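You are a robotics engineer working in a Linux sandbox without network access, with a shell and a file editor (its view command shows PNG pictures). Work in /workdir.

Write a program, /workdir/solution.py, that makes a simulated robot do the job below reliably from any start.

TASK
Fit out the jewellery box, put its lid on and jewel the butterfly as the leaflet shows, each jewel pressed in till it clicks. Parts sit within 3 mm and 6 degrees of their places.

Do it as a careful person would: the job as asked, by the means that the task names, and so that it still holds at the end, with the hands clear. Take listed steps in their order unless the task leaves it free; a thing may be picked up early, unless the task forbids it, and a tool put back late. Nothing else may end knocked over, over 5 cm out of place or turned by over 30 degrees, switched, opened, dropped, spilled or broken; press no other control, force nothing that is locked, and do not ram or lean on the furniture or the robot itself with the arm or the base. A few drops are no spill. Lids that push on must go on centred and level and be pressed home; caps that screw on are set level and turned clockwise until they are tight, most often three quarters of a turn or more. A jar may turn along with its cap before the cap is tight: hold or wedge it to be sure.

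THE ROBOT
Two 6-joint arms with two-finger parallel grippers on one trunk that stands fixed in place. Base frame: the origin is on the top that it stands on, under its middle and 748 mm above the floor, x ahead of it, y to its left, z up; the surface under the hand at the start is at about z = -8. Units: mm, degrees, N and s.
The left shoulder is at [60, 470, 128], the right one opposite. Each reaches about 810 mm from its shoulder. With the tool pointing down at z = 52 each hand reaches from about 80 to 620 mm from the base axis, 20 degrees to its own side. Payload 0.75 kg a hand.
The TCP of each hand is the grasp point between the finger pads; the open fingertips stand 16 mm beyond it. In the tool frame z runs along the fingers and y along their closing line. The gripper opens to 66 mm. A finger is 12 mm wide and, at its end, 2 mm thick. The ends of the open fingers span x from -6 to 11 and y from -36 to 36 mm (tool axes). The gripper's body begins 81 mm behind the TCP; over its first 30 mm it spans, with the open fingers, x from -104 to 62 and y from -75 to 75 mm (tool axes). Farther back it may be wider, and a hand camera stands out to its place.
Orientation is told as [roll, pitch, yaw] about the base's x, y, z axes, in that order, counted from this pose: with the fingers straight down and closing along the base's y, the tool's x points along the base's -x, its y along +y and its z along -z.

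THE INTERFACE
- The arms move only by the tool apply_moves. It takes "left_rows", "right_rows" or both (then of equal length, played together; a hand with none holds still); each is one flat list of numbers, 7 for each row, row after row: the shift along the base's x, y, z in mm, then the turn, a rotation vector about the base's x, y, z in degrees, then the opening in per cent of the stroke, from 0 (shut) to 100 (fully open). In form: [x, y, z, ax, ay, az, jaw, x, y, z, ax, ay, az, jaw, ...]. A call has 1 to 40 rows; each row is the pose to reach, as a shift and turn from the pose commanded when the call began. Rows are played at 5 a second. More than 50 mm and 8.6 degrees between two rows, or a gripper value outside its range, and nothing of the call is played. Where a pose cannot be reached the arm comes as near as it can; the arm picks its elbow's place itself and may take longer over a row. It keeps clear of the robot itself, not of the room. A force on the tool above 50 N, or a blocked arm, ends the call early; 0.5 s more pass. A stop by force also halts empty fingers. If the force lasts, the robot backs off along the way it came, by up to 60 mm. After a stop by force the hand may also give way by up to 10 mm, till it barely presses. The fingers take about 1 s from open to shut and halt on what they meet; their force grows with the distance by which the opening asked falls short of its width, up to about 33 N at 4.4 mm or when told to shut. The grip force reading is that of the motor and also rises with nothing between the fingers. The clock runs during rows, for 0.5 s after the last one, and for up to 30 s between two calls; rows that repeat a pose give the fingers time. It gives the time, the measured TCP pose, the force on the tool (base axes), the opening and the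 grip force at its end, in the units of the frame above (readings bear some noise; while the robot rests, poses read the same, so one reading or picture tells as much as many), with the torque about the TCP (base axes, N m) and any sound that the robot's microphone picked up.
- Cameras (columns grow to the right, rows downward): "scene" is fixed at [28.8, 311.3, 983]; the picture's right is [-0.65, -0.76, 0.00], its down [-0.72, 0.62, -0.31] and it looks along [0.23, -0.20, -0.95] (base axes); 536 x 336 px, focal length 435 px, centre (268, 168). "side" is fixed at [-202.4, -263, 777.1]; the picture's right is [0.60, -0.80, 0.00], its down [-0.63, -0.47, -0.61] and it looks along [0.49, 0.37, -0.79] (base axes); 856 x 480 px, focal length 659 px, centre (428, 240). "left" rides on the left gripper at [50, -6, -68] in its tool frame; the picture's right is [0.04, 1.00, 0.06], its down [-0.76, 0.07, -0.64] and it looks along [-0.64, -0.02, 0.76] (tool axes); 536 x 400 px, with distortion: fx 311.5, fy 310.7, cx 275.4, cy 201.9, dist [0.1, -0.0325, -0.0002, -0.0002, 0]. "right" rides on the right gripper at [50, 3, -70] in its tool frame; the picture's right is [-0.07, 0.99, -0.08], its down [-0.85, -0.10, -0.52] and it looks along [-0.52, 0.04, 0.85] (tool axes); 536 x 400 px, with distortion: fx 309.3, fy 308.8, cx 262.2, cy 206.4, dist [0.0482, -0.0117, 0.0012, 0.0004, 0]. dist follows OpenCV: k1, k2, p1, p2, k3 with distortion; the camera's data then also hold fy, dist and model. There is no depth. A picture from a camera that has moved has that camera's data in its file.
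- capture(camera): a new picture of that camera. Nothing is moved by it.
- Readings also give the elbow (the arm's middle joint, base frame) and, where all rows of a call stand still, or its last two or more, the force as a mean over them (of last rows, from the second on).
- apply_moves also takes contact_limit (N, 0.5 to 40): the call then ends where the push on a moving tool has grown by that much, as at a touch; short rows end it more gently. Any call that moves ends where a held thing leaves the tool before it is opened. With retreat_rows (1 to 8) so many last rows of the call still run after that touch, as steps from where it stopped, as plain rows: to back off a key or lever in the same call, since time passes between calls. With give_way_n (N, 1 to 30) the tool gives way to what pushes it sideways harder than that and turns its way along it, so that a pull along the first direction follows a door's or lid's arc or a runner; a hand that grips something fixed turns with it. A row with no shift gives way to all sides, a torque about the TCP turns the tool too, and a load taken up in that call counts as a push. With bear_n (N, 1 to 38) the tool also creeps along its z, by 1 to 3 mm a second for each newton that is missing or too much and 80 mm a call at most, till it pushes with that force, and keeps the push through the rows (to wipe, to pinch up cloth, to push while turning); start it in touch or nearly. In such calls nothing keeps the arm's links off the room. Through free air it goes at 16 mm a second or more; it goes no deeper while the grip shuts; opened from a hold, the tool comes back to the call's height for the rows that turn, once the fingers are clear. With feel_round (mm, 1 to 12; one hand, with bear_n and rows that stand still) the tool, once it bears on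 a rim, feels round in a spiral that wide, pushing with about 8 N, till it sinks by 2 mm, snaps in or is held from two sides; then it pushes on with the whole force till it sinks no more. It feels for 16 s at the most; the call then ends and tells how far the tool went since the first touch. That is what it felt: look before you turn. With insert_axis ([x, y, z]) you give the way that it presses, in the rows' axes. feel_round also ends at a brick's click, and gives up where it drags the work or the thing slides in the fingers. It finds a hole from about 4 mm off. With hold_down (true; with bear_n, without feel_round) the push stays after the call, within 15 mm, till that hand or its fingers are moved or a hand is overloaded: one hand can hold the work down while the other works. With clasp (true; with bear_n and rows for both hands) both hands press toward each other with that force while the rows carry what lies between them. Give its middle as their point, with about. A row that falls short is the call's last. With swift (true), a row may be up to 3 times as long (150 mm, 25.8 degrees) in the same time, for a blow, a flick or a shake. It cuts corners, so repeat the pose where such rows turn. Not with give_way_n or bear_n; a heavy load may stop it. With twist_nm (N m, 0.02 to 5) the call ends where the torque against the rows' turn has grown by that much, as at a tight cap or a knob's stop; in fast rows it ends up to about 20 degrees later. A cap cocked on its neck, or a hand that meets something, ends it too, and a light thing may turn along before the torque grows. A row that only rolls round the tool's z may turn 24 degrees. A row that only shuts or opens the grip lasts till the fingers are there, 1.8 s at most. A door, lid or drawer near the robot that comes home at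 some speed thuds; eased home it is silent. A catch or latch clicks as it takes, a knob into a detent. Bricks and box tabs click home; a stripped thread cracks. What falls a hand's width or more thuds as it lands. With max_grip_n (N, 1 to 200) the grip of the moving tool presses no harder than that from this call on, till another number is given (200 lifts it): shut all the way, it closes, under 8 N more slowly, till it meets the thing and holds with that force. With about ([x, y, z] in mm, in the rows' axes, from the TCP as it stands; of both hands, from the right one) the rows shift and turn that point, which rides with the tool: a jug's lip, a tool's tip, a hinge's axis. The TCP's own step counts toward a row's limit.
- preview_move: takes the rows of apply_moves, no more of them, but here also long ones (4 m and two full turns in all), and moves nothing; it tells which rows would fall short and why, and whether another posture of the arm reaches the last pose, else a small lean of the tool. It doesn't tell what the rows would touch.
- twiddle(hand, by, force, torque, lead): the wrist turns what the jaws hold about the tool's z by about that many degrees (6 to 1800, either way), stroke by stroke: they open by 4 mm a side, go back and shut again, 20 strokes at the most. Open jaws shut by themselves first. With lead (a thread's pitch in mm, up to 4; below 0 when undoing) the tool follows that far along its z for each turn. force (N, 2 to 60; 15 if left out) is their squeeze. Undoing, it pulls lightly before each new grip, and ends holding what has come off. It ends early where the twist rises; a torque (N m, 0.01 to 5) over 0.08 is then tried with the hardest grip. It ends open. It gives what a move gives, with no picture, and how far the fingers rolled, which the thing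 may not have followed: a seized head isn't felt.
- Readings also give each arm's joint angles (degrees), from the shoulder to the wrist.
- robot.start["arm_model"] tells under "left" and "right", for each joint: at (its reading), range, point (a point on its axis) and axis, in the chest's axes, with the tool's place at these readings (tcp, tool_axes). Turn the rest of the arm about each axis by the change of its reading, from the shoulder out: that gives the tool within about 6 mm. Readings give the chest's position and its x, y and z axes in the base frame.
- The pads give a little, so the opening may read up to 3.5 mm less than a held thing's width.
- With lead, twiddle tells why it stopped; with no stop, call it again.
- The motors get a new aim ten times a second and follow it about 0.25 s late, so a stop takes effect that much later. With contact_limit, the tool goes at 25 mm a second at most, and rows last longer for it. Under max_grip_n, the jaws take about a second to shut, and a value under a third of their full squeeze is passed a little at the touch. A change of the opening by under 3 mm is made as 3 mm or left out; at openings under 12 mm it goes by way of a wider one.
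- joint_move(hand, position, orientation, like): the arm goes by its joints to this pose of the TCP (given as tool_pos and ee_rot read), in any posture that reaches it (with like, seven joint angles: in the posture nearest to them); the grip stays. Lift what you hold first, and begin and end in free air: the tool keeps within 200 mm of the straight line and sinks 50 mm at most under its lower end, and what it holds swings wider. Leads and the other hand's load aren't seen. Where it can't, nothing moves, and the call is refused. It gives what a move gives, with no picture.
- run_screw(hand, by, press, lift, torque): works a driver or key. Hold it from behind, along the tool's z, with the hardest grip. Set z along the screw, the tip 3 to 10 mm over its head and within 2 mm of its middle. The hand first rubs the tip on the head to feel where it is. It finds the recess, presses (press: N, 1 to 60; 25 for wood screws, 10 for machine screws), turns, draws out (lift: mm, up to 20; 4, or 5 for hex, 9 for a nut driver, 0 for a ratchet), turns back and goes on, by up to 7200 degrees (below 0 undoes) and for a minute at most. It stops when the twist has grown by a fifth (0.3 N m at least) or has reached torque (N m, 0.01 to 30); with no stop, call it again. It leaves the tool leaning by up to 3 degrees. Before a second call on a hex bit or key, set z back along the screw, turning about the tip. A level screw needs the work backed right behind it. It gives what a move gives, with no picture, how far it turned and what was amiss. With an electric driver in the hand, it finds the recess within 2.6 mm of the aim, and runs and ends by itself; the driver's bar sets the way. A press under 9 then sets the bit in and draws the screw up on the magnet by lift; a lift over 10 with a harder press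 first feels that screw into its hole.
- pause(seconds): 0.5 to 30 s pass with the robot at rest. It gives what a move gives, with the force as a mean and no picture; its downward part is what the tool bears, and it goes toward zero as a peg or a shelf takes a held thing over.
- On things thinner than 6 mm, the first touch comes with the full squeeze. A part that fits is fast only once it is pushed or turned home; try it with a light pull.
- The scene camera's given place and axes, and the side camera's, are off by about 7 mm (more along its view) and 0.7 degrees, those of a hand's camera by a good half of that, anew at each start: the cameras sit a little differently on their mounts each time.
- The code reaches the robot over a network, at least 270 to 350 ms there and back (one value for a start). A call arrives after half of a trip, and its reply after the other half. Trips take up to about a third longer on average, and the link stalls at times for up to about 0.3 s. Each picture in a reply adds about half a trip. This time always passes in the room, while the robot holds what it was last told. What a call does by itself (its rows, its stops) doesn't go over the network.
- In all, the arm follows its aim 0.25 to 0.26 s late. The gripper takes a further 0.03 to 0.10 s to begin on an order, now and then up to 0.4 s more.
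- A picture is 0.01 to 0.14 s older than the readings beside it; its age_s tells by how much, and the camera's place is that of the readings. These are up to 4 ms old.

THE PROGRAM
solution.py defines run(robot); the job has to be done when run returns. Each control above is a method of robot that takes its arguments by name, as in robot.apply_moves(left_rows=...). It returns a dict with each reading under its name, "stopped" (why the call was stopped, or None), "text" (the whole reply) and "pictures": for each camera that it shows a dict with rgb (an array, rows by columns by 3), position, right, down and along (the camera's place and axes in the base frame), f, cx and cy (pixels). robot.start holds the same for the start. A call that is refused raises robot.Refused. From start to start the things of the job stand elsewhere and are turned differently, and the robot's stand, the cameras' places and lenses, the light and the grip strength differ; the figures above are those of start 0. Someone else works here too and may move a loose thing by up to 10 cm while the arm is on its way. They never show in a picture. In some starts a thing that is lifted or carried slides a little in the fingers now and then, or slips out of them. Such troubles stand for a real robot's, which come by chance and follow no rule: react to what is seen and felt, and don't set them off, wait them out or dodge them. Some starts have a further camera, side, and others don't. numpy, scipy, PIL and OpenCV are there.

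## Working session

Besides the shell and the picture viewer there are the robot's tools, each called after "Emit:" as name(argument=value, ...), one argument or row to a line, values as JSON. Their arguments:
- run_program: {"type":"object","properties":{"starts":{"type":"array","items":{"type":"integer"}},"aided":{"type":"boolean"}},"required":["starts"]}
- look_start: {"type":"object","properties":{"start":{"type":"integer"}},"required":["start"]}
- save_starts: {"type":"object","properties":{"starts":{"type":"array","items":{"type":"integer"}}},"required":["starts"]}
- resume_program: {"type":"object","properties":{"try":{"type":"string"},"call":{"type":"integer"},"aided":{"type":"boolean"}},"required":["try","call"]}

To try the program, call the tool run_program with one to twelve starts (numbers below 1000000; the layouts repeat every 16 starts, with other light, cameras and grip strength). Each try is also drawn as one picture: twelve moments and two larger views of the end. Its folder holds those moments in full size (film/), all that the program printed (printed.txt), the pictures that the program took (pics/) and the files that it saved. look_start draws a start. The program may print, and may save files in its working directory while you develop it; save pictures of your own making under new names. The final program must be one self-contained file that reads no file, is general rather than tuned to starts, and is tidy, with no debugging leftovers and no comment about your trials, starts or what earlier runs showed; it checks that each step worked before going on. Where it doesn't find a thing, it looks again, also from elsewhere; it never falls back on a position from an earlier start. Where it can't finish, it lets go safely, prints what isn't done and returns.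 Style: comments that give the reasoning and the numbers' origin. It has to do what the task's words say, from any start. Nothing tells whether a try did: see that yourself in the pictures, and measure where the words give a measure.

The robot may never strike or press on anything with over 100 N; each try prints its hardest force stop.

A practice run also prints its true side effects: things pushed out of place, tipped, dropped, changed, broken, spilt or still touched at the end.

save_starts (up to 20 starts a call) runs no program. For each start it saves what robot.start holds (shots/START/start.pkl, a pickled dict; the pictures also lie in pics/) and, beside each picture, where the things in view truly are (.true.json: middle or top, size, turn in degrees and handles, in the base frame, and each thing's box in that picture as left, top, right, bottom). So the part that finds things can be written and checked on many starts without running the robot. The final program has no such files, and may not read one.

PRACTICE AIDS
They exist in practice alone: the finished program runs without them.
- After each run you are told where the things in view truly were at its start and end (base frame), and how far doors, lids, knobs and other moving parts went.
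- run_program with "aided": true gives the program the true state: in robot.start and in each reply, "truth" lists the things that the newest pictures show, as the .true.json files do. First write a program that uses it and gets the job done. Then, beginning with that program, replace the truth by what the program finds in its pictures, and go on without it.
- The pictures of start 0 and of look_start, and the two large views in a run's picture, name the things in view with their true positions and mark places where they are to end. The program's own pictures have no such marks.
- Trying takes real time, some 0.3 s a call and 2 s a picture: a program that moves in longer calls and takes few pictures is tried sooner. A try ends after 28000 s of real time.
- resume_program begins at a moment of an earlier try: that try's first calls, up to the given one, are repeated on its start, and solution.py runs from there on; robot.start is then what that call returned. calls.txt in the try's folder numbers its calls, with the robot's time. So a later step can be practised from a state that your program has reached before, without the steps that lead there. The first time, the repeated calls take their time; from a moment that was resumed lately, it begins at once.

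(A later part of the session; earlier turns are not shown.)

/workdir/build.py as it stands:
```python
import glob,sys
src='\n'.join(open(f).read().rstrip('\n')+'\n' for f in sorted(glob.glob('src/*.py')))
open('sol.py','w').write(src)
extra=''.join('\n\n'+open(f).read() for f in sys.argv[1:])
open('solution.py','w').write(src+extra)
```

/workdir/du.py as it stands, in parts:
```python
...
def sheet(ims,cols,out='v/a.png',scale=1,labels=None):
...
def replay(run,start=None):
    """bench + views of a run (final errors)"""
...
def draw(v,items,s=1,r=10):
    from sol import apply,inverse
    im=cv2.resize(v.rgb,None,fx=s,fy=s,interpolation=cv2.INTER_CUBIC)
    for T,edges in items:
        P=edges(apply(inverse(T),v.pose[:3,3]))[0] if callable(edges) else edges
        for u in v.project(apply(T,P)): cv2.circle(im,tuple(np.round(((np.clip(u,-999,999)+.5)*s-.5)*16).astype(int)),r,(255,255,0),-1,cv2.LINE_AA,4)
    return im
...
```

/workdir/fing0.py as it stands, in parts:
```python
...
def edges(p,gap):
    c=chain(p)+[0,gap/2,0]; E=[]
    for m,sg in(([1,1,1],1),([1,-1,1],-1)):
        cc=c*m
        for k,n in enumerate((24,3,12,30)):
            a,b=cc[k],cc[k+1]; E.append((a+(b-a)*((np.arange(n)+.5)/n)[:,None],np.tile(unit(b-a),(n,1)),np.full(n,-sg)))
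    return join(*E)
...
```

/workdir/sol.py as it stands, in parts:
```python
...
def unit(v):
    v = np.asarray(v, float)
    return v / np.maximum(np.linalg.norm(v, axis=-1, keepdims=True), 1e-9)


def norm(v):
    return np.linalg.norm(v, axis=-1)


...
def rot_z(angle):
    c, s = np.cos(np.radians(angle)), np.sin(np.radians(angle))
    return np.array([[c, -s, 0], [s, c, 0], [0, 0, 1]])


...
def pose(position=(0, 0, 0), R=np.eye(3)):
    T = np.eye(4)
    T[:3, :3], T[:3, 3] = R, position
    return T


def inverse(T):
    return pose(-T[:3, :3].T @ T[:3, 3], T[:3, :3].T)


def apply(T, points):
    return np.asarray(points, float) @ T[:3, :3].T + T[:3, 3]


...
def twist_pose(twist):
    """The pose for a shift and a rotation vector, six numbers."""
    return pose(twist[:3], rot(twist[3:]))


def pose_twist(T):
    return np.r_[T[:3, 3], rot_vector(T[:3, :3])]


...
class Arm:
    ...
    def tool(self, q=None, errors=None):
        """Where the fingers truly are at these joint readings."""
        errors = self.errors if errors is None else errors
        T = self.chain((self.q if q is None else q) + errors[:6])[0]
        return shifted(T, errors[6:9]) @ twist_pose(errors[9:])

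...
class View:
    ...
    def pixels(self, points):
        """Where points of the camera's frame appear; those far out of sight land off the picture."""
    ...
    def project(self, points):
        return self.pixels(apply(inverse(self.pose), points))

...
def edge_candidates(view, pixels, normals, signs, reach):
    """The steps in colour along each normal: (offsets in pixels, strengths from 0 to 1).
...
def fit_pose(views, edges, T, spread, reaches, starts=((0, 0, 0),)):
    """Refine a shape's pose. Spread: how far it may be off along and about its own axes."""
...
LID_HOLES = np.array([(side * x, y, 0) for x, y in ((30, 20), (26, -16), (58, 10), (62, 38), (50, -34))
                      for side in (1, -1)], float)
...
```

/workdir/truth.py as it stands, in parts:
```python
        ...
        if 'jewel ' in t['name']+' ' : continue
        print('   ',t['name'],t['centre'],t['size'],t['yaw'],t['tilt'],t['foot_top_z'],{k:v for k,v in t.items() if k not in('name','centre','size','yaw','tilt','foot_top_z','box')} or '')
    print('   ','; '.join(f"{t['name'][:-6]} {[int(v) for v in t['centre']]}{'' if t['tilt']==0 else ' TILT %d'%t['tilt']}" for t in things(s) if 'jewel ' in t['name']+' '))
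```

Emit:
run_program(
  starts=[17,18,22,25,26,30,20,29,19,21],
  aided=true,
)

```text
start 17: the program ran to its end; ended at 278 s after 117 calls; force stops 0; side effects: none; picture: runs/016_start17/film.png
truly, at the start (base frame, mm): walnut jewellery box middle [312.0, 174.0, 23.0], turned 175.0 degrees; butterfly lid middle [324.0, 387.0, 16.0], turned -46.0 degrees; long divider middle [306.0, -86.0, 23.0], turned 81.0 degrees; short divider middle [356.0, -48.0, 23.0], turned 86.0 degrees; short divider middle [398.0, -56.0, 23.0], turned 86.0 degrees; purple ring pad middle [389.0, -180.0, 25.0], turned -61.0 degrees; large teal jewel middle [282.0, 41.0, 8.0], turned 176.0 degrees; large teal jewel middle [280.0, -42.0, 13.0], turned 167.0 degrees; small pink jewel middle [163.0, -141.0, 7.0], turned 128.0 degrees; small pink jewel middle [327.0, 40.0, 8.0], turned -40.0 degrees; small blue jewel middle [274.0, -126.0, 13.0], turned 117.0 degrees; small blue jewel middle [297.0, -198.0, 8.0], turned 60.0 degrees; large purple jewel middle [247.0, -192.0, 8.0], turned -45.0 degrees; large purple jewel middle [277.0, -84.0, 13.0], turned 26.0 degrees; small teal jewel middle [238.0, -39.0, 13.0], turned 108.0 degrees; small teal jewel middle [414.0, -56.0, 8.0], turned 24.0 degrees
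truly, at the end (base frame, mm): walnut jewellery box middle [312.0, 174.0, 23.0], turned 175.0 degrees; butterfly lid middle [324.0, 387.0, 16.0], turned -46.0 degrees; long divider middle [306.0, -86.0, 23.0], turned 81.0 degrees; short divider middle [356.0, -48.0, 23.0], turned 86.0 degrees; short divider middle [398.0, -56.0, 23.0], turned 86.0 degrees; purple ring pad middle [389.0, -180.0, 25.0], turned -61.0 degrees; large teal jewel middle [282.0, 41.0, 8.0], turned 176.0 degrees; large teal jewel middle [280.0, -42.0, 13.0], turned 167.0 degrees; small pink jewel middle [163.0, -141.0, 7.0], turned 128.0 degrees; small pink jewel middle [327.0, 40.0, 8.0], turned -40.0 degrees; small blue jewel middle [274.0, -126.0, 13.0], turned 117.0 degrees; small blue jewel middle [297.0, -198.0, 8.0], turned 60.0 degrees; large purple jewel middle [247.0, -192.0, 8.0], turned -45.0 degrees; large purple jewel middle [277.0, -84.0, 13.0], turned 26.0 degrees; small teal jewel middle [238.0, -39.0, 13.0], turned 108.0 degrees; small teal jewel middle [414.0, -56.0, 8.0], turned 24.0 degrees
MARK 69 
table -3.079277524529329 24
[-0.9  -0.22  0.06  2.26 -2.21 -4.35 -0.68  3.12 -2.1   1.74  0.18 -0.84  0.13  0.16  0.03]
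[-0.99  0.15 -0.32  3.41 -2.    3.5   0.68 -3.12  0.95  1.31  0.05  0.29 -0.11  0.19  0.03]

start 18: the program ran to its end; ended at 302 s after 116 calls; force stops 0; side effects: none; picture: runs/016_start18/film.png
truly, at the start (base frame, mm): walnut jewellery box middle [218.0, 207.0, 23.0], turned -175.0 degrees; butterfly lid middle [275.0, 429.0, 17.0], turned 66.0 degrees; long divider middle [292.0, -86.0, 23.0], turned 92.0 degrees; short divider middle [321.0, -43.0, 23.0], turned 92.0 degrees; short divider middle [351.0, -42.0, 23.0], turned 92.0 degrees; purple ring pad middle [358.0, -176.0, 25.0], turned -74.0 degrees; large teal jewel middle [306.0, 49.0, 8.0], turned -93.0 degrees; large teal jewel middle [208.0, -174.0, 14.0], turned 151.0 degrees; small pink jewel middle [243.0, -4.0, 13.0], turned -138.0 degrees; small pink jewel middle [248.0, -130.0, 13.0], turned 55.0 degrees; small blue jewel middle [353.0, 50.0, 8.0], turned 170.0 degrees; small blue jewel middle [277.0, -240.0, 7.0], turned 22.0 degrees; large purple jewel middle [246.0, -88.0, 14.0], turned -151.0 degrees; large purple jewel middle [212.0, 42.0, 8.0], turned -27.0 degrees; small teal jewel middle [206.0, -132.0, 13.0], turned -20.0 degrees; small teal jewel middle [204.0, -90.0, 13.0], turned 64.0 degrees
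truly, at the end (base frame, mm): walnut jewellery box middle [218.0, 207.0, 23.0], turned -175.0 degrees; butterfly lid middle [275.0, 429.0, 17.0], turned 66.0 degrees; long divider middle [292.0, -86.0, 23.0], turned 92.0 degrees; short divider middle [321.0, -43.0, 23.0], turned 92.0 degrees; short divider middle [351.0, -42.0, 23.0], turned 92.0 degrees; purple ring pad middle [358.0, -176.0, 25.0], turned -74.0 degrees; large teal jewel middle [306.0, 49.0, 8.0], turned -93.0 degrees; large teal jewel middle [208.0, -174.0, 14.0], turned 151.0 degrees; small pink jewel middle [243.0, -4.0, 13.0], turned -138.0 degrees; small pink jewel middle [248.0, -130.0, 13.0], turned 55.0 degrees; small blue jewel middle [353.0, 50.0, 8.0], turned 170.0 degrees; small blue jewel middle [277.0, -240.0, 7.0], turned 22.0 degrees; large purple jewel middle [246.0, -88.0, 14.0], turned -151.0 degrees; large purple jewel middle [212.0, 42.0, 8.0], turned -27.0 degrees; small teal jewel middle [206.0, -132.0, 13.0], turned -20.0 degrees; small teal jewel middle [204.0, -90.0, 13.0], turned 64.0 degrees
MARK 69 
table -4.036216423344156 23
[-0.97 -0.48  0.26  3.4  -2.19  3.06  0.91  1.24 -3.03  1.73 -0.72 -1.71 -0.04  0.11 -0.02]
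[-0.33  0.29  0.2  -0.23 -1.04  0.11 -0.91 -1.24  2.33  1.71 -0.02  0.36 -0.1   0.11  0.  ]

start 22: the program ran to its end; ended at 285 s after 119 calls; force stops 0; side effects: none; picture: runs/016_start22/film.png
truly, at the start (base frame, mm): walnut jewellery box middle [309.0, 168.0, 20.0], turned 152.0 degrees; butterfly lid middle [287.0, 452.0, 13.0], turned -54.0 degrees; long divider middle [309.0, -76.0, 20.0], turned 87.0 degrees; short divider middle [341.0, -36.0, 20.0], turned 87.0 degrees; short divider middle [371.0, -38.0, 20.0], turned 87.0 degrees; purple ring pad middle [357.0, -195.0, 18.0], turned -40.0 degrees; large teal jewel middle [265.0, -32.0, 10.0], turned 88.0 degrees; large teal jewel middle [263.0, -74.0, 10.0], turned 115.0 degrees; small pink jewel middle [261.0, -116.0, 10.0], turned -97.0 degrees; small pink jewel middle [290.0, 55.0, 4.0], turned -116.0 degrees; small blue jewel middle [223.0, -30.0, 10.0], turned -132.0 degrees; small blue jewel middle [262.0, -189.0, 3.0], turned 8.0 degrees; large purple jewel middle [203.0, -226.0, 5.0], turned 130.0 degrees; large purple jewel middle [226.0, 12.0, 10.0], turned -141.0 degrees; small teal jewel middle [219.0, -113.0, 10.0], turned 147.0 degrees; small teal jewel middle [397.0, 52.0, 4.0], turned -180.0 degrees
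truly, at the end (base frame, mm): walnut jewellery box middle [309.0, 168.0, 20.0], turned 152.0 degrees; butterfly lid middle [287.0, 452.0, 13.0], turned -54.0 degrees; long divider middle [309.0, -76.0, 20.0], turned 87.0 degrees; short divider middle [341.0, -36.0, 20.0], turned 87.0 degrees; short divider middle [371.0, -38.0, 20.0], turned 87.0 degrees; purple ring pad middle [357.0, -195.0, 18.0], turned -40.0 degrees; large teal jewel middle [265.0, -32.0, 10.0], turned 88.0 degrees; large teal jewel middle [263.0, -74.0, 10.0], turned 115.0 degrees; small pink jewel middle [261.0, -116.0, 10.0], turned -97.0 degrees; small pink jewel middle [290.0, 55.0, 4.0], turned -116.0 degrees; small blue jewel middle [223.0, -30.0, 10.0], turned -132.0 degrees; small blue jewel middle [262.0, -189.0, 3.0], turned 8.0 degrees; large purple jewel middle [203.0, -226.0, 5.0], turned 130.0 degrees; large purple jewel middle [226.0, 12.0, 10.0], turned -141.0 degrees; small teal jewel middle [219.0, -113.0, 10.0], turned 147.0 degrees; small teal jewel middle [397.0, 52.0, 4.0], turned -180.0 degrees
MARK 70 
table -6.536941808524794 25
[-0.28 -0.33  0.33  0.97 -0.91 -1.07 -0.51  0.45 -2.23  2.3  -0.04 -1.85  0.05  0.02  0.01]
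[-0.59  0.31 -0.37  0.76  1.73  2.65  0.51 -0.45  3.37  1.96 -0.28 -1.56 -0.21  0.26  0.02]

start 25: the program ran to its end; ended at 270 s after 110 calls; force stops 0; side effects: none; picture: runs/016_start25/film.png
truly, at the start (base frame, mm): walnut jewellery box middle [348.0, 143.0, 18.0], turned -179.0 degrees; butterfly lid middle [345.0, 354.0, 11.0], turned 56.0 degrees; long divider middle [332.0, -59.0, 18.0], turned 86.0 degrees; short divider middle [365.0, -19.0, 18.0], turned 86.0 degrees; short divider middle [407.0, -16.0, 18.0], turned 85.0 degrees; purple ring pad middle [374.0, -128.0, 20.0], turned 63.0 degrees; large teal jewel middle [289.0, -14.0, 9.0], turned 126.0 degrees; large teal jewel middle [286.0, -56.0, 9.0], turned 59.0 degrees; small pink jewel middle [187.0, -115.0, 3.0], turned -42.0 degrees; small pink jewel middle [284.0, -98.0, 8.0], turned 144.0 degrees; small blue jewel middle [244.0, -53.0, 8.0], turned 3.0 degrees; small blue jewel middle [343.0, -194.0, 3.0], turned -178.0 degrees; large purple jewel middle [239.0, -137.0, 9.0], turned 164.0 degrees; large purple jewel middle [250.0, 31.0, 9.0], turned -175.0 degrees; small teal jewel middle [292.0, 28.0, 8.0], turned 17.0 degrees; small teal jewel middle [247.0, -11.0, 8.0], turned -35.0 degrees
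truly, at the end (base frame, mm): walnut jewellery box middle [348.0, 143.0, 18.0], turned -179.0 degrees; butterfly lid middle [345.0, 354.0, 11.0], turned 56.0 degrees; long divider middle [332.0, -59.0, 18.0], turned 86.0 degrees; short divider middle [365.0, -19.0, 18.0], turned 86.0 degrees; short divider middle [407.0, -16.0, 18.0], turned 85.0 degrees; purple ring pad middle [374.0, -128.0, 20.0], turned 63.0 degrees; large teal jewel middle [289.0, -14.0, 9.0], turned 126.0 degrees; large teal jewel middle [286.0, -56.0, 9.0], turned 59.0 degrees; small pink jewel middle [187.0, -115.0, 3.0], turned -42.0 degrees; small pink jewel middle [284.0, -98.0, 8.0], turned 144.0 degrees; small blue jewel middle [244.0, -53.0, 8.0], turned 3.0 degrees; small blue jewel middle [343.0, -194.0, 3.0], turned -178.0 degrees; large purple jewel middle [239.0, -137.0, 9.0], turned 164.0 degrees; large purple jewel middle [250.0, 31.0, 9.0], turned -175.0 degrees; small teal jewel middle [292.0, 28.0, 8.0], turned 17.0 degrees; small teal jewel middle [247.0, -11.0, 8.0], turned -35.0 degrees
MARK 69 
table -7.7445434771312245 24
[ 1.17  0.37  0.18 -4.43  0.61  0.1  -0.96 -2.08  0.21  1.51  0.43 -0.96  0.27  0.2  -0.  ]
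[ 0.26  0.37  0.04 -0.79  1.12  1.93  0.96  2.08  1.28  2.34  0.52 -1.2  -0.    0.11  0.02]

start 26: the program ran to its end; ended at 290 s after 117 calls; force stops 0; side effects: none; picture: runs/016_start26/film.png
truly, at the start (base frame, mm): walnut jewellery box middle [213.0, 184.0, 24.0], turned -85.0 degrees; butterfly lid middle [285.0, 423.0, 18.0], turned -106.0 degrees; long divider middle [294.0, -85.0, 24.0], turned 86.0 degrees; short divider middle [326.0, -44.0, 24.0], turned 88.0 degrees; short divider middle [356.0, -45.0, 24.0], turned 88.0 degrees; purple ring pad middle [332.0, -142.0, 26.0], turned -178.0 degrees; large teal jewel middle [167.0, 32.0, 10.0], turned -16.0 degrees; large teal jewel middle [296.0, 49.0, 10.0], turned -174.0 degrees; small pink jewel middle [282.0, -194.0, 8.0], turned -146.0 degrees; small pink jewel middle [250.0, 39.0, 9.0], turned -36.0 degrees; small blue jewel middle [247.0, -125.0, 14.0], turned -124.0 degrees; small blue jewel middle [206.0, -81.0, 14.0], turned -5.0 degrees; large purple jewel middle [203.0, -165.0, 15.0], turned 110.0 degrees; large purple jewel middle [250.0, -41.0, 15.0], turned 21.0 degrees; small teal jewel middle [208.0, -39.0, 14.0], turned 71.0 degrees; small teal jewel middle [245.0, -167.0, 14.0], turned -23.0 degrees
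truly, at the end (base frame, mm): walnut jewellery box middle [213.0, 184.0, 24.0], turned -85.0 degrees; butterfly lid middle [285.0, 423.0, 18.0], turned -106.0 degrees; long divider middle [294.0, -85.0, 24.0], turned 86.0 degrees; short divider middle [326.0, -44.0, 24.0], turned 88.0 degrees; short divider middle [356.0, -45.0, 24.0], turned 88.0 degrees; purple ring pad middle [332.0, -142.0, 26.0], turned -178.0 degrees; large teal jewel middle [167.0, 32.0, 10.0], turned -16.0 degrees; large teal jewel middle [296.0, 49.0, 10.0], turned -174.0 degrees; small pink jewel middle [282.0, -194.0, 8.0], turned -146.0 degrees; small pink jewel middle [250.0, 39.0, 9.0], turned -36.0 degrees; small blue jewel middle [247.0, -125.0, 14.0], turned -124.0 degrees; small blue jewel middle [206.0, -81.0, 14.0], turned -5.0 degrees; large purple jewel middle [203.0, -165.0, 15.0], turned 110.0 degrees; large purple jewel middle [250.0, -41.0, 15.0], turned 21.0 degrees; small teal jewel middle [208.0, -39.0, 14.0], turned 71.0 degrees; small teal jewel middle [245.0, -167.0, 14.0], turned -23.0 degrees
MARK 71 
table -2.288847758379075 26
[ 0.26  0.2   0.25  0.31 -3.08 -2.43 -1.78 -0.14 -1.09  1.44  0.29 -1.37  0.15  0.29  0.02]
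[-0.48 -0.31 -0.05 -0.01  1.11  2.13  1.78  0.14 -0.38  1.4   0.34 -0.61 -0.04  0.24  0.02]

start 30: the program ran to its end; ended at 262 s after 112 calls; force stops 0; side effects: none; picture: runs/016_start30/film.png
truly, at the start (base frame, mm): walnut jewellery box middle [274.0, 239.0, 22.0], turned -85.0 degrees; butterfly lid middle [312.0, 539.0, 15.0], turned -177.0 degrees; long divider middle [289.0, -22.0, 22.0], turned 84.0 degrees; short divider middle [334.0, 8.0, 22.0], turned 86.0 degrees; short divider middle [353.0, 13.0, 22.0], turned 84.0 degrees; purple ring pad middle [348.0, -121.0, 23.0], turned -148.0 degrees; large teal jewel middle [210.0, 70.0, 12.0], turned -63.0 degrees; large teal jewel middle [243.0, -18.0, 12.0], turned -89.0 degrees; small pink jewel middle [202.0, -13.0, 12.0], turned -6.0 degrees; small pink jewel middle [263.0, 110.0, 7.0], turned -6.0 degrees; small blue jewel middle [239.0, -59.0, 12.0], turned 144.0 degrees; small blue jewel middle [287.0, -147.0, 5.0], turned 0.0 degrees; large purple jewel middle [204.0, -129.0, 7.0], turned -111.0 degrees; large purple jewel middle [248.0, 24.0, 12.0], turned -10.0 degrees; small teal jewel middle [197.0, -55.0, 12.0], turned -147.0 degrees; small teal jewel middle [206.0, 29.0, 12.0], turned 38.0 degrees
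truly, at the end (base frame, mm): walnut jewellery box middle [274.0, 239.0, 22.0], turned -85.0 degrees; butterfly lid middle [312.0, 539.0, 15.0], turned -177.0 degrees; long divider middle [289.0, -22.0, 22.0], turned 84.0 degrees; short divider middle [334.0, 9.0, 22.0], turned 86.0 degrees; short divider middle [353.0, 14.0, 22.0], turned 84.0 degrees; purple ring pad middle [350.0, -122.0, 23.0], turned -158.0 degrees; large teal jewel middle [210.0, 71.0, 12.0], turned -63.0 degrees; large teal jewel middle [243.0, -17.0, 12.0], turned -88.0 degrees; small pink jewel middle [202.0, -13.0, 12.0], turned -6.0 degrees; small pink jewel middle [263.0, 110.0, 7.0], turned -6.0 degrees; small blue jewel middle [239.0, -59.0, 12.0], turned 145.0 degrees; small blue jewel middle [287.0, -147.0, 5.0], turned 0.0 degrees; large purple jewel middle [204.0, -129.0, 7.0], turned -111.0 degrees; large purple jewel middle [247.0, 25.0, 12.0], turned -10.0 degrees; small teal jewel middle [197.0, -55.0, 12.0], turned -147.0 degrees; small teal jewel middle [206.0, 29.0, 12.0], turned 38.0 degrees
MARK 68 
table -4.144880364812399 26
[-0.2   0.06 -0.11  0.01  0.33  5.76 -1.08  2.5  -1.28  1.37 -0.01 -0.96  0.03  0.22 -0.03]
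[-1.    0.19 -1.18  4.16  1.55 -0.61  1.08 -2.5   0.78  2.29  0.34 -0.32 -0.   -0.01 -0.01]

start 20: the program ran to its end; ended at 261 s after 110 calls; force stops 0; side effects: none; picture: runs/016_start20/film.png
truly, at the start (base frame, mm): walnut jewellery box middle [271.0, 318.0, 18.0], turned 177.0 degrees; butterfly lid middle [224.0, 609.0, 12.0], turned 105.0 degrees; long divider middle [311.0, 49.0, 19.0], turned 91.0 degrees; short divider middle [340.0, 91.0, 19.0], turned 91.0 degrees; short divider middle [370.0, 92.0, 19.0], turned 91.0 degrees; purple ring pad middle [408.0, -46.0, 15.0], turned -7.0 degrees; large teal jewel middle [202.0, 181.0, 4.0], turned 103.0 degrees; large teal jewel middle [354.0, 182.0, 4.0], turned -94.0 degrees; small pink jewel middle [223.0, 48.0, 8.0], turned -60.0 degrees; small pink jewel middle [298.0, 177.0, 3.0], turned -121.0 degrees; small blue jewel middle [222.0, 90.0, 8.0], turned -28.0 degrees; small blue jewel middle [224.0, 6.0, 8.0], turned 80.0 degrees; large purple jewel middle [224.0, -36.0, 9.0], turned -120.0 degrees; large purple jewel middle [264.0, 90.0, 9.0], turned -134.0 degrees; small teal jewel middle [266.0, -36.0, 8.0], turned 27.0 degrees; small teal jewel middle [266.0, 6.0, 8.0], turned -106.0 degrees
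truly, at the end (base frame, mm): walnut jewellery box middle [271.0, 318.0, 18.0], turned 177.0 degrees; butterfly lid middle [224.0, 609.0, 12.0], turned 105.0 degrees; long divider middle [311.0, 49.0, 19.0], turned 91.0 degrees; short divider middle [340.0, 91.0, 19.0], turned 91.0 degrees; short divider middle [370.0, 92.0, 19.0], turned 91.0 degrees; purple ring pad middle [408.0, -46.0, 15.0], turned -7.0 degrees; large teal jewel middle [202.0, 181.0, 4.0], turned 103.0 degrees; large teal jewel middle [354.0, 182.0, 4.0], turned -94.0 degrees; small pink jewel middle [223.0, 48.0, 8.0], turned -60.0 degrees; small pink jewel middle [298.0, 177.0, 3.0], turned -121.0 degrees; small blue jewel middle [222.0, 90.0, 8.0], turned -28.0 degrees; small blue jewel middle [224.0, 6.0, 8.0], turned 80.0 degrees; large purple jewel middle [224.0, -36.0, 9.0], turned -120.0 degrees; large purple jewel middle [264.0, 90.0, 9.0], turned -134.0 degrees; small teal jewel middle [266.0, -36.0, 8.0], turned 27.0 degrees; small teal jewel middle [266.0, 6.0, 8.0], turned -106.0 degrees
MARK 73 
table -7.7106920266441215 26
[-0.36 -0.29  0.09  1.53 -0.1  -2.23  2.6   0.29 -1.39  1.86 -0.44 -0.62  0.02  0.05  0.02]
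[ 1.51  1.1  -0.7  -4.66 -1.32  3.41 -2.6  -0.29  3.16  1.47  0.   -0.24 -0.1   0.29  0.03]

start 29: the program ran to its end; ended at 248 s after 106 calls; force stops 0; side effects: none; picture: runs/016_start29/film.png
truly, at the start (base frame, mm): walnut jewellery box middle [263.0, 137.0, 21.0], turned 44.0 degrees; butterfly lid middle [284.0, 441.0, 15.0], turned -148.0 degrees; long divider middle [342.0, -87.0, 22.0], turned 93.0 degrees; short divider middle [370.0, -44.0, 22.0], turned 93.0 degrees; short divider middle [400.0, -42.0, 22.0], turned -87.0 degrees; purple ring pad middle [432.0, -202.0, 18.0], turned -46.0 degrees; large teal jewel middle [250.0, -7.0, 12.0], turned -103.0 degrees; large teal jewel middle [258.0, -175.0, 12.0], turned 58.0 degrees; small pink jewel middle [254.0, -91.0, 11.0], turned 5.0 degrees; small pink jewel middle [298.0, -131.0, 11.0], turned 100.0 degrees; small blue jewel middle [292.0, -5.0, 11.0], turned -87.0 degrees; small blue jewel middle [326.0, -208.0, 6.0], turned -53.0 degrees; large purple jewel middle [296.0, -89.0, 12.0], turned -51.0 degrees; large purple jewel middle [294.0, -47.0, 12.0], turned 5.0 degrees; small teal jewel middle [252.0, -49.0, 11.0], turned -44.0 degrees; small teal jewel middle [256.0, -133.0, 11.0], turned -161.0 degrees
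truly, at the end (base frame, mm): walnut jewellery box middle [263.0, 137.0, 21.0], turned 44.0 degrees; butterfly lid middle [284.0, 441.0, 15.0], turned -148.0 degrees; long divider middle [342.0, -87.0, 22.0], turned 93.0 degrees; short divider middle [370.0, -44.0, 22.0], turned 93.0 degrees; short divider middle [400.0, -42.0, 22.0], turned -87.0 degrees; purple ring pad middle [432.0, -202.0, 18.0], turned -46.0 degrees; large teal jewel middle [250.0, -7.0, 12.0], turned -103.0 degrees; large teal jewel middle [258.0, -175.0, 12.0], turned 58.0 degrees; small pink jewel middle [254.0, -91.0, 11.0], turned 5.0 degrees; small pink jewel middle [298.0, -131.0, 11.0], turned 100.0 degrees; small blue jewel middle [292.0, -5.0, 11.0], turned -87.0 degrees; small blue jewel middle [326.0, -208.0, 6.0], turned -53.0 degrees; large purple jewel middle [296.0, -89.0, 12.0], turned -51.0 degrees; large purple jewel middle [294.0, -47.0, 12.0], turned 5.0 degrees; small teal jewel middle [252.0, -49.0, 11.0], turned -44.0 degrees; small teal jewel middle [256.0, -133.0, 11.0], turned -161.0 degrees
MARK 70 
table -5.749556815193802 23
[-1.1  -0.42  0.8   2.63 -1.37  1.77  2.9   1.04  0.02  1.98  0.05 -0.07  0.15 -0.04 -0.02]
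[ 0.54  0.3  -0.2  -1.31 -2.31 -0.94 -2.9  -1.04  0.4   1.7  -0.1   0.9   0.07  0.06 -0.01]

start 19: the program ran to its end; ended at 249 s after 106 calls; force stops 0; side effects: none; picture: runs/016_start19/film.png
truly, at the start (base frame, mm): walnut jewellery box middle [291.0, 21.0, 19.0], turned -154.0 degrees; butterfly lid middle [212.0, 249.0, 12.0], turned -12.0 degrees; long divider middle [323.0, -256.0, 19.0], turned 95.0 degrees; short divider middle [349.0, -211.0, 19.0], turned 95.0 degrees; short divider middle [378.0, -209.0, 19.0], turned 95.0 degrees; purple ring pad middle [377.0, -304.0, 21.0], turned 97.0 degrees; large teal jewel middle [229.0, -129.0, 4.0], turned 102.0 degrees; large teal jewel middle [277.0, -260.0, 9.0], turned -87.0 degrees; small pink jewel middle [231.0, -223.0, 9.0], turned 17.0 degrees; small pink jewel middle [239.0, -306.0, 9.0], turned 93.0 degrees; small blue jewel middle [269.0, -177.0, 9.0], turned 46.0 degrees; small blue jewel middle [285.0, -344.0, 9.0], turned 178.0 degrees; large purple jewel middle [243.0, -348.0, 9.0], turned 152.0 degrees; large purple jewel middle [273.0, -219.0, 9.0], turned 146.0 degrees; small teal jewel middle [281.0, -302.0, 9.0], turned 4.0 degrees; small teal jewel middle [235.0, -264.0, 9.0], turned 104.0 degrees
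truly, at the end (base frame, mm): walnut jewellery box middle [291.0, 21.0, 19.0], turned -154.0 degrees; butterfly lid middle [212.0, 249.0, 12.0], turned -12.0 degrees; long divider middle [323.0, -256.0, 19.0], turned 95.0 degrees; short divider middle [349.0, -211.0, 19.0], turned 95.0 degrees; short divider middle [378.0, -209.0, 19.0], turned 95.0 degrees; purple ring pad middle [377.0, -304.0, 21.0], turned 97.0 degrees; large teal jewel middle [229.0, -129.0, 4.0], turned 102.0 degrees; large teal jewel middle [277.0, -260.0, 9.0], turned -87.0 degrees; small pink jewel middle [231.0, -223.0, 9.0], turned 17.0 degrees; small pink jewel middle [239.0, -306.0, 9.0], turned 93.0 degrees; small blue jewel middle [269.0, -177.0, 9.0], turned 46.0 degrees; small blue jewel middle [285.0, -344.0, 9.0], turned 178.0 degrees; large purple jewel middle [243.0, -348.0, 9.0], turned 152.0 degrees; large purple jewel middle [273.0, -219.0, 9.0], turned 146.0 degrees; small teal jewel middle [281.0, -302.0, 9.0], turned 4.0 degrees; small teal jewel middle [235.0, -264.0, 9.0], turned 104.0 degrees
MARK 68 
table -5.519393947448752 24
[ 0.01 -0.36  0.37  0.8  -1.88 -0.88 -0.94  1.24 -0.11  1.81  0.1  -1.21  0.09  0.09  0.01]
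[-0.44  0.11 -0.84  1.37  0.86 -1.92  0.94 -1.24  0.4   2.24  0.45 -0.66 -0.08 -0.12 -0.02]

start 21: the program ran to its end; ended at 226 s after 101 calls; force stops 0; side effects: none; picture: runs/016_start21/film.png
truly, at the start (base frame, mm): walnut jewellery box middle [219.0, 3.0, 16.0], turned 91.0 degrees; butterfly lid middle [222.0, 268.0, 10.0], turned -76.0 degrees; long divider middle [295.0, -300.0, 16.0], turned 85.0 degrees; short divider middle [328.0, -260.0, 16.0], turned 85.0 degrees; short divider middle [348.0, -263.0, 16.0], turned 86.0 degrees; purple ring pad middle [344.0, -388.0, 18.0], turned 41.0 degrees; large teal jewel middle [211.0, -176.0, 1.0], turned 92.0 degrees; large teal jewel middle [249.0, -296.0, 7.0], turned -151.0 degrees; small pink jewel middle [203.0, -334.0, 6.0], turned 103.0 degrees; small pink jewel middle [293.0, -156.0, 1.0], turned -77.0 degrees; small blue jewel middle [207.0, -292.0, 6.0], turned 124.0 degrees; small blue jewel middle [242.0, -379.0, 6.0], turned -168.0 degrees; large purple jewel middle [200.0, -376.0, 7.0], turned 13.0 degrees; large purple jewel middle [252.0, -254.0, 7.0], turned 44.0 degrees; small teal jewel middle [211.0, -250.0, 6.0], turned 167.0 degrees; small teal jewel middle [245.0, -337.0, 6.0], turned 80.0 degrees
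truly, at the end (base frame, mm): walnut jewellery box middle [219.0, 3.0, 16.0], turned 91.0 degrees; butterfly lid middle [222.0, 268.0, 10.0], turned -76.0 degrees; long divider middle [295.0, -300.0, 16.0], turned 85.0 degrees; short divider middle [328.0, -260.0, 16.0], turned 85.0 degrees; short divider middle [348.0, -263.0, 16.0], turned 86.0 degrees; purple ring pad middle [344.0, -388.0, 18.0], turned 41.0 degrees; large teal jewel middle [211.0, -176.0, 1.0], turned 92.0 degrees; large teal jewel middle [249.0, -296.0, 7.0], turned -151.0 degrees; small pink jewel middle [203.0, -334.0, 6.0], turned 103.0 degrees; small pink jewel middle [293.0, -156.0, 1.0], turned -77.0 degrees; small blue jewel middle [207.0, -292.0, 6.0], turned 124.0 degrees; small blue jewel middle [242.0, -379.0, 6.0], turned -168.0 degrees; large purple jewel middle [200.0, -376.0, 7.0], turned 13.0 degrees; large purple jewel middle [252.0, -254.0, 7.0], turned 44.0 degrees; small teal jewel middle [211.0, -250.0, 6.0], turned 167.0 degrees; small teal jewel middle [245.0, -337.0, 6.0], turned 80.0 degrees
MARK 67 
table -6.709437170587941 23
[ 0.11 -0.52 -0.61 -0.01  0.46  0.02  0.27 -0.82 -1.5   1.72 -0.06 -0.52  0.01  0.19 -0.  ]
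[ 0.35  0.52 -0.49 -2.26  0.49  0.85 -0.27  0.82  2.6   1.62  0.16 -1.63 -0.09  0.22  0.01]
```

```bash
cd /workdir && export OMP_NUM_THREADS=1
cat > cal3.py <<'EOF'
# joint image-space fit of box/lid model offsets over many runs
from du import *; from sol import *; import glob, sol
fam={}
def family(p,d,eye):
    if abs(d[2])>.5: return 'corner'
    out=np.cross(d,Z); shows=(eye-p)@out>0; big=abs(p[0])>88 or abs(p[1])>63
    return {(True,True):'otop',(True,False):'itop',(False,True):'obot',(False,False):'floor'}[bool(p[2]>30),bool(big)]+('+' if shows else '-')
names=['otop+','otop-','itop+','itop-','obot+','floor-','top_z','floor_z','lidscale','wing','hole','face']
H=np.zeros((len(names),)*2); g=np.zeros(len(names)); per=[]
for run in sorted(glob.glob('runs/016_*')):
    b,V,D=replay(run[5:]); tz=[t for l in D['log'] if l['kind']=='scene' for t in l['truth'] if 'box' in t['name']][0]['foot_top_z'][0]
    J=[];r=[]
    for n,k,s in D['sight']:
        v=V[k]; arm=v.arm; t=getattr(b,n); W=t.pose; own=v.pose@s
        if abs(pose_twist(inverse(W)@own)[5])>90: own=own@pose(R=rot_z(180))
        eye=apply(inverse(own),v.pose[:3,3]); P,Dd,S=t.edges(eye); u=v.project(apply(own,P)); nn=unit(v.project(apply(own,P+.1*Dd))-u)[:,::-1]*[1,-1]
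        off,st=edge_candidates(v,u,nn,S,2); ok=(st[:,0]>.3)&(abs(off[:,0])<1.3); P,Dd,nn=P[ok],Dd[ok],nn[ok]; obs=u[ok]+nn*off[ok,:1]
        def pr(e=arm.errors,W=W,P=P): return ((v.pixels(apply(inverse(arm.tool(v.q,e)@arm.mount)@W,P))-obs)*nn).sum(1)
        r0=pr(); j=np.zeros((len(P),37+len(names))); o=15*(arm is b.right)
        for i in range(15): j[:,o+i]=(pr(e=arm.errors+.01*np.eye(15)[i])-r0)/.01
        for i,c in zip((0,1,5,2),(30,31,32,36) if n=='box' else (33,34,35,36)): j[:,c]=(pr(W=W@twist_pose(.01*np.eye(6)[i]))-r0)/.01
        dout=(pr(P=P+.01*np.cross(Dd,Z))-r0)/.01; dz=j[:,36]; c=lambda s:37+names.index(s)
        if n=='box':
            F=np.array([family(p,d,eye) for p,d in zip(P,Dd)])
            for f in names[:6]: j[:,c(f)]=dout*(F==f)
            j[:,c('top_z')]=dz*(P[:,2]>45); j[:,c('floor_z')]=dz*(F=='floor-'); keep=F!='corner'; j=j[keep]; r0=r0[keep]
        else:
            hole=norm(P[:,None]-LID_HOLES).min(1)<5
            j[:,c('lidscale')]=(pr(P=P*1.0001)-r0)/.01; j[:,c('wing')]=dout*~hole; j[:,c('hole')]=dout*hole; j[:,c('face')]=dz
        J.append(j); r.append(r0)
    J=np.vstack(J); r=np.concatenate(r); sp=np.r_[np.tile([1,.7,.7,3,3,4,6,6,6,2,2,2,.4,.4,.4],2),[50]*7]; x0=np.r_[b.left.errors,b.right.errors,np.zeros(7)]
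    A=J.T@J/4; a=-J.T@r/4; A[:37,:37]+=np.diag(sp**-2.); a[:37]-=x0/sp**2
    K=A[37:,:37]@np.linalg.inv(A[:37,:37]); h=A[37:,37:]-K@A[:37,37:]; gg=a[37:]-K@a[:37]; H+=h; g+=gg
    per.append((run,A,a,J,r,x0,b.table-tz)); print(run[-2:],np.linalg.solve(h+np.eye(len(names))*.1,gg))
m=np.linalg.solve(H,g); print(dict(zip(names,m.round(2).tolist())))
for run,A,a,J,r,x0,dt in per:
    x=np.linalg.solve(A[:37,:37],a[:37]-A[:37,37:]@m); e=x+x0
    print(run[-2:],r.std().round(2),(r+J@np.r_[x,m]).std().round(2),e[[1,2,9,10,11]],e[[16,17,24,25,26]],'table err',(dt+x[36]-e[[8,23]]))
EOF
python3 build.py; python3 cal3.py | tr -s ' '
```

```text
17 [-1.35 -0.91 -0.41 -0.97 -0.65 -1.58 -2.94 -1.31 -0.89 0.02 -0.29 -2.74]
18 [-0.38 -0.19 -0.37 -0.41 -0.28 -1.15 -2.08 -0.25 -0.16 0.06 -0.33 -0.04]
19 [-0.74 -0.19 -0.62 -0.27 -0.72 -0.79 -1.06 0.45 -0.07 0.18 -0.68 -0.63]
20 [-0.34 0.02 -0.48 -0.24 -0.43 -0.65 -1.15 0.25 -0.03 0.2 -0.54 -0.52]
21 [-0.65 -0.22 -0.69 -0.18 -0.52 -0.92 -1.24 0.34 -0.09 0. -0.21 0.04]
22 [-0.72 -0.3 -0.76 -0.24 -0.58 -1.16 -0.8 1.15 -0.24 -0.05 -0.14 -0.3 ]
25 [-0.53 0.2 -0.56 -0.06 -0.04 -0.31 -2.31 -1.29 0.52 -0.01 -0.17 -3.99]
26 [-0.52 -0.25 -0.47 -0.37 -0.45 -0.21 -2.01 -1.7 0.11 0.03 -0.39 -3.35]
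29 [-0.86 -0.59 -0.78 -0.51 -0.78 -1.28 -1.98 -0.19 -0.43 -0.01 -0.24 -1.19]
30 [-0.51 -0.02 -0.7 -0.12 -0.25 -0.71 -2.18 -0.74 -0.03 0.05 -0.31 -2.15]
{'otop+': -0.64, 'otop-': -0.23, 'itop+': -0.59, 'itop-': -0.32, 'obot+': -0.4, 'floor-': -0.82, 'top_z': -2.17, 'floor_z': -0.8, 'lidscale': -0.11, 'wing': 0.05, 'hole': -0.32, 'face': -2.0}
17 1.4 1.05 [-0.04 -0.04 1.09 0.23 0.48] [ 0.47 -0.95 -1.25 1.79 1.78] table err [ 1.9 -0.07]
18 0.79 0.53 [-0.42 -0.03 1.64 -0.37 0.33] [ 0.27 -0.05 1.54 0.09 0.11] table err [2.74 0.79]
19 0.66 0.42 [-0.04 0.19 1.33 0.15 -0.28] [ 0.24 -0.9 1.28 0.35 0.99] table err [1.13 0.99]
20 0.78 0.41 [-0.05 -0.12 0.64 -0.18 0.68] [ 0.98 -0.73 1.34 0.18 -0.03] table err [2.14 0.64]
21 0.66 0.42 [-0.39 -0.57 1.18 -0.45 0.35] [ 0.09 -0.19 0.9 0.11 0.55] table err [4.68 2.63]
22 0.65 0.41 [-0.13 0.18 1.53 0.1 0.32] [-0.06 -0.22 1.59 0.2 -1.06] table err [1.26 0.53]
25 0.88 0.65 [0.71 0.13 1.26 0.11 0.83] [ 0.5 -0.42 1.16 -0. 0.19] table err [-1.63 0.79]
26 1.09 0.66 [0.46 0.18 0.68 0.28 0.56] [-0.74 -0.05 1.1 0.15 0.2 ] table err [-0.05 5.79]
29 0.62 0.42 [-0.22 0.65 1.32 -0.03 1.31] [-0.11 -0.23 0.88 0.09 1.63] table err [-0.73 4.55]
30 0.92 0.36 [ 0.09 0. 1.15 -0.18 0.42] [-0.24 -0.95 1.15 0.29 0.21] table err [1.01 3.87]
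```

```bash
cd /workdir && export OMP_NUM_THREADS=1 && python3 - <<'EOF'
from du import *; from sol import *; import glob
ims=[];lab=[]
for run in sorted(glob.glob('runs/016_*')):
    b,V,D=replay(run[5:]); E={}
    for n,k,s in D['sight']:
        v=V[k]; W=getattr(b,n).pose; own=v.pose@s
        if abs(pose_twist(inverse(W)@own)[5])>90: own=own@pose(R=rot_z(180))
        E[n,k]=pose_twist(inverse(W)@own),own
    med={n:np.median([e[0] for (m,k),e in E.items() if m==n],0) for n in('box','lid')}
    R=np.array([e[0]-med[n] for (n,k),e in E.items()]); print(run[-2:],np.median(np.abs(R),0)*1.48,med['box'][2].round(2),med['lid'][2].round(2))
    for ((n,k),e),r in zip(E.items(),R):
        if norm(r[:3])>2.3:
            f=fit_pose([V[k]],getattr(b,n).edges,e[1],(15,15,15,4,4,4),(2,)); print('    ',n,k,V[k].arm.name,r,f.found,round(f.share,2),round(norm((V[k].pose-e[1])[:3,3])))
            if norm(r[:3])>3.3: ims.append(draw(V[k],[(e[1],getattr(b,n).edges)])); lab.append(f'{run[-2:]} {k}')
sheet(ims[:9],3,labels=lab)
EOF
```

```text
17 [0.22 0.18 0.25 0.21 0.12 0.1 ] -0.15 0.3
     box 61 right [-0.03  5.27  2.92 -3.3  -0.18  0.21] 215 0.83 241
18 [0.2  0.28 0.6  0.22 0.17 0.08] -0.31 0.88
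19 [0.33 0.45 0.41 0.17 0.31 0.08] -0.01 0.28
20 [0.37 0.29 0.42 0.12 0.25 0.08] -0.22 0.79
21 [0.25 0.42 0.59 0.34 0.18 0.09] -0.17 0.31
     box 17 left [-1.58 -0.46 -3.72 -2.05  0.98 -0.07] 255 0.81 427
22 [0.21 0.34 0.48 0.2  0.11 0.1 ] -0.09 0.01
25 [0.67 0.5  0.3  0.32 0.29 0.09] 0.12 -0.15
26 [0.4  0.33 0.49 0.43 0.19 0.1 ] -0.07 0.12
29 [0.19 0.24 0.27 0.14 0.1  0.06] -0.11 0.08
30 [0.21 0.33 0.45 0.2  0.12 0.09] -0.14 0.46
```

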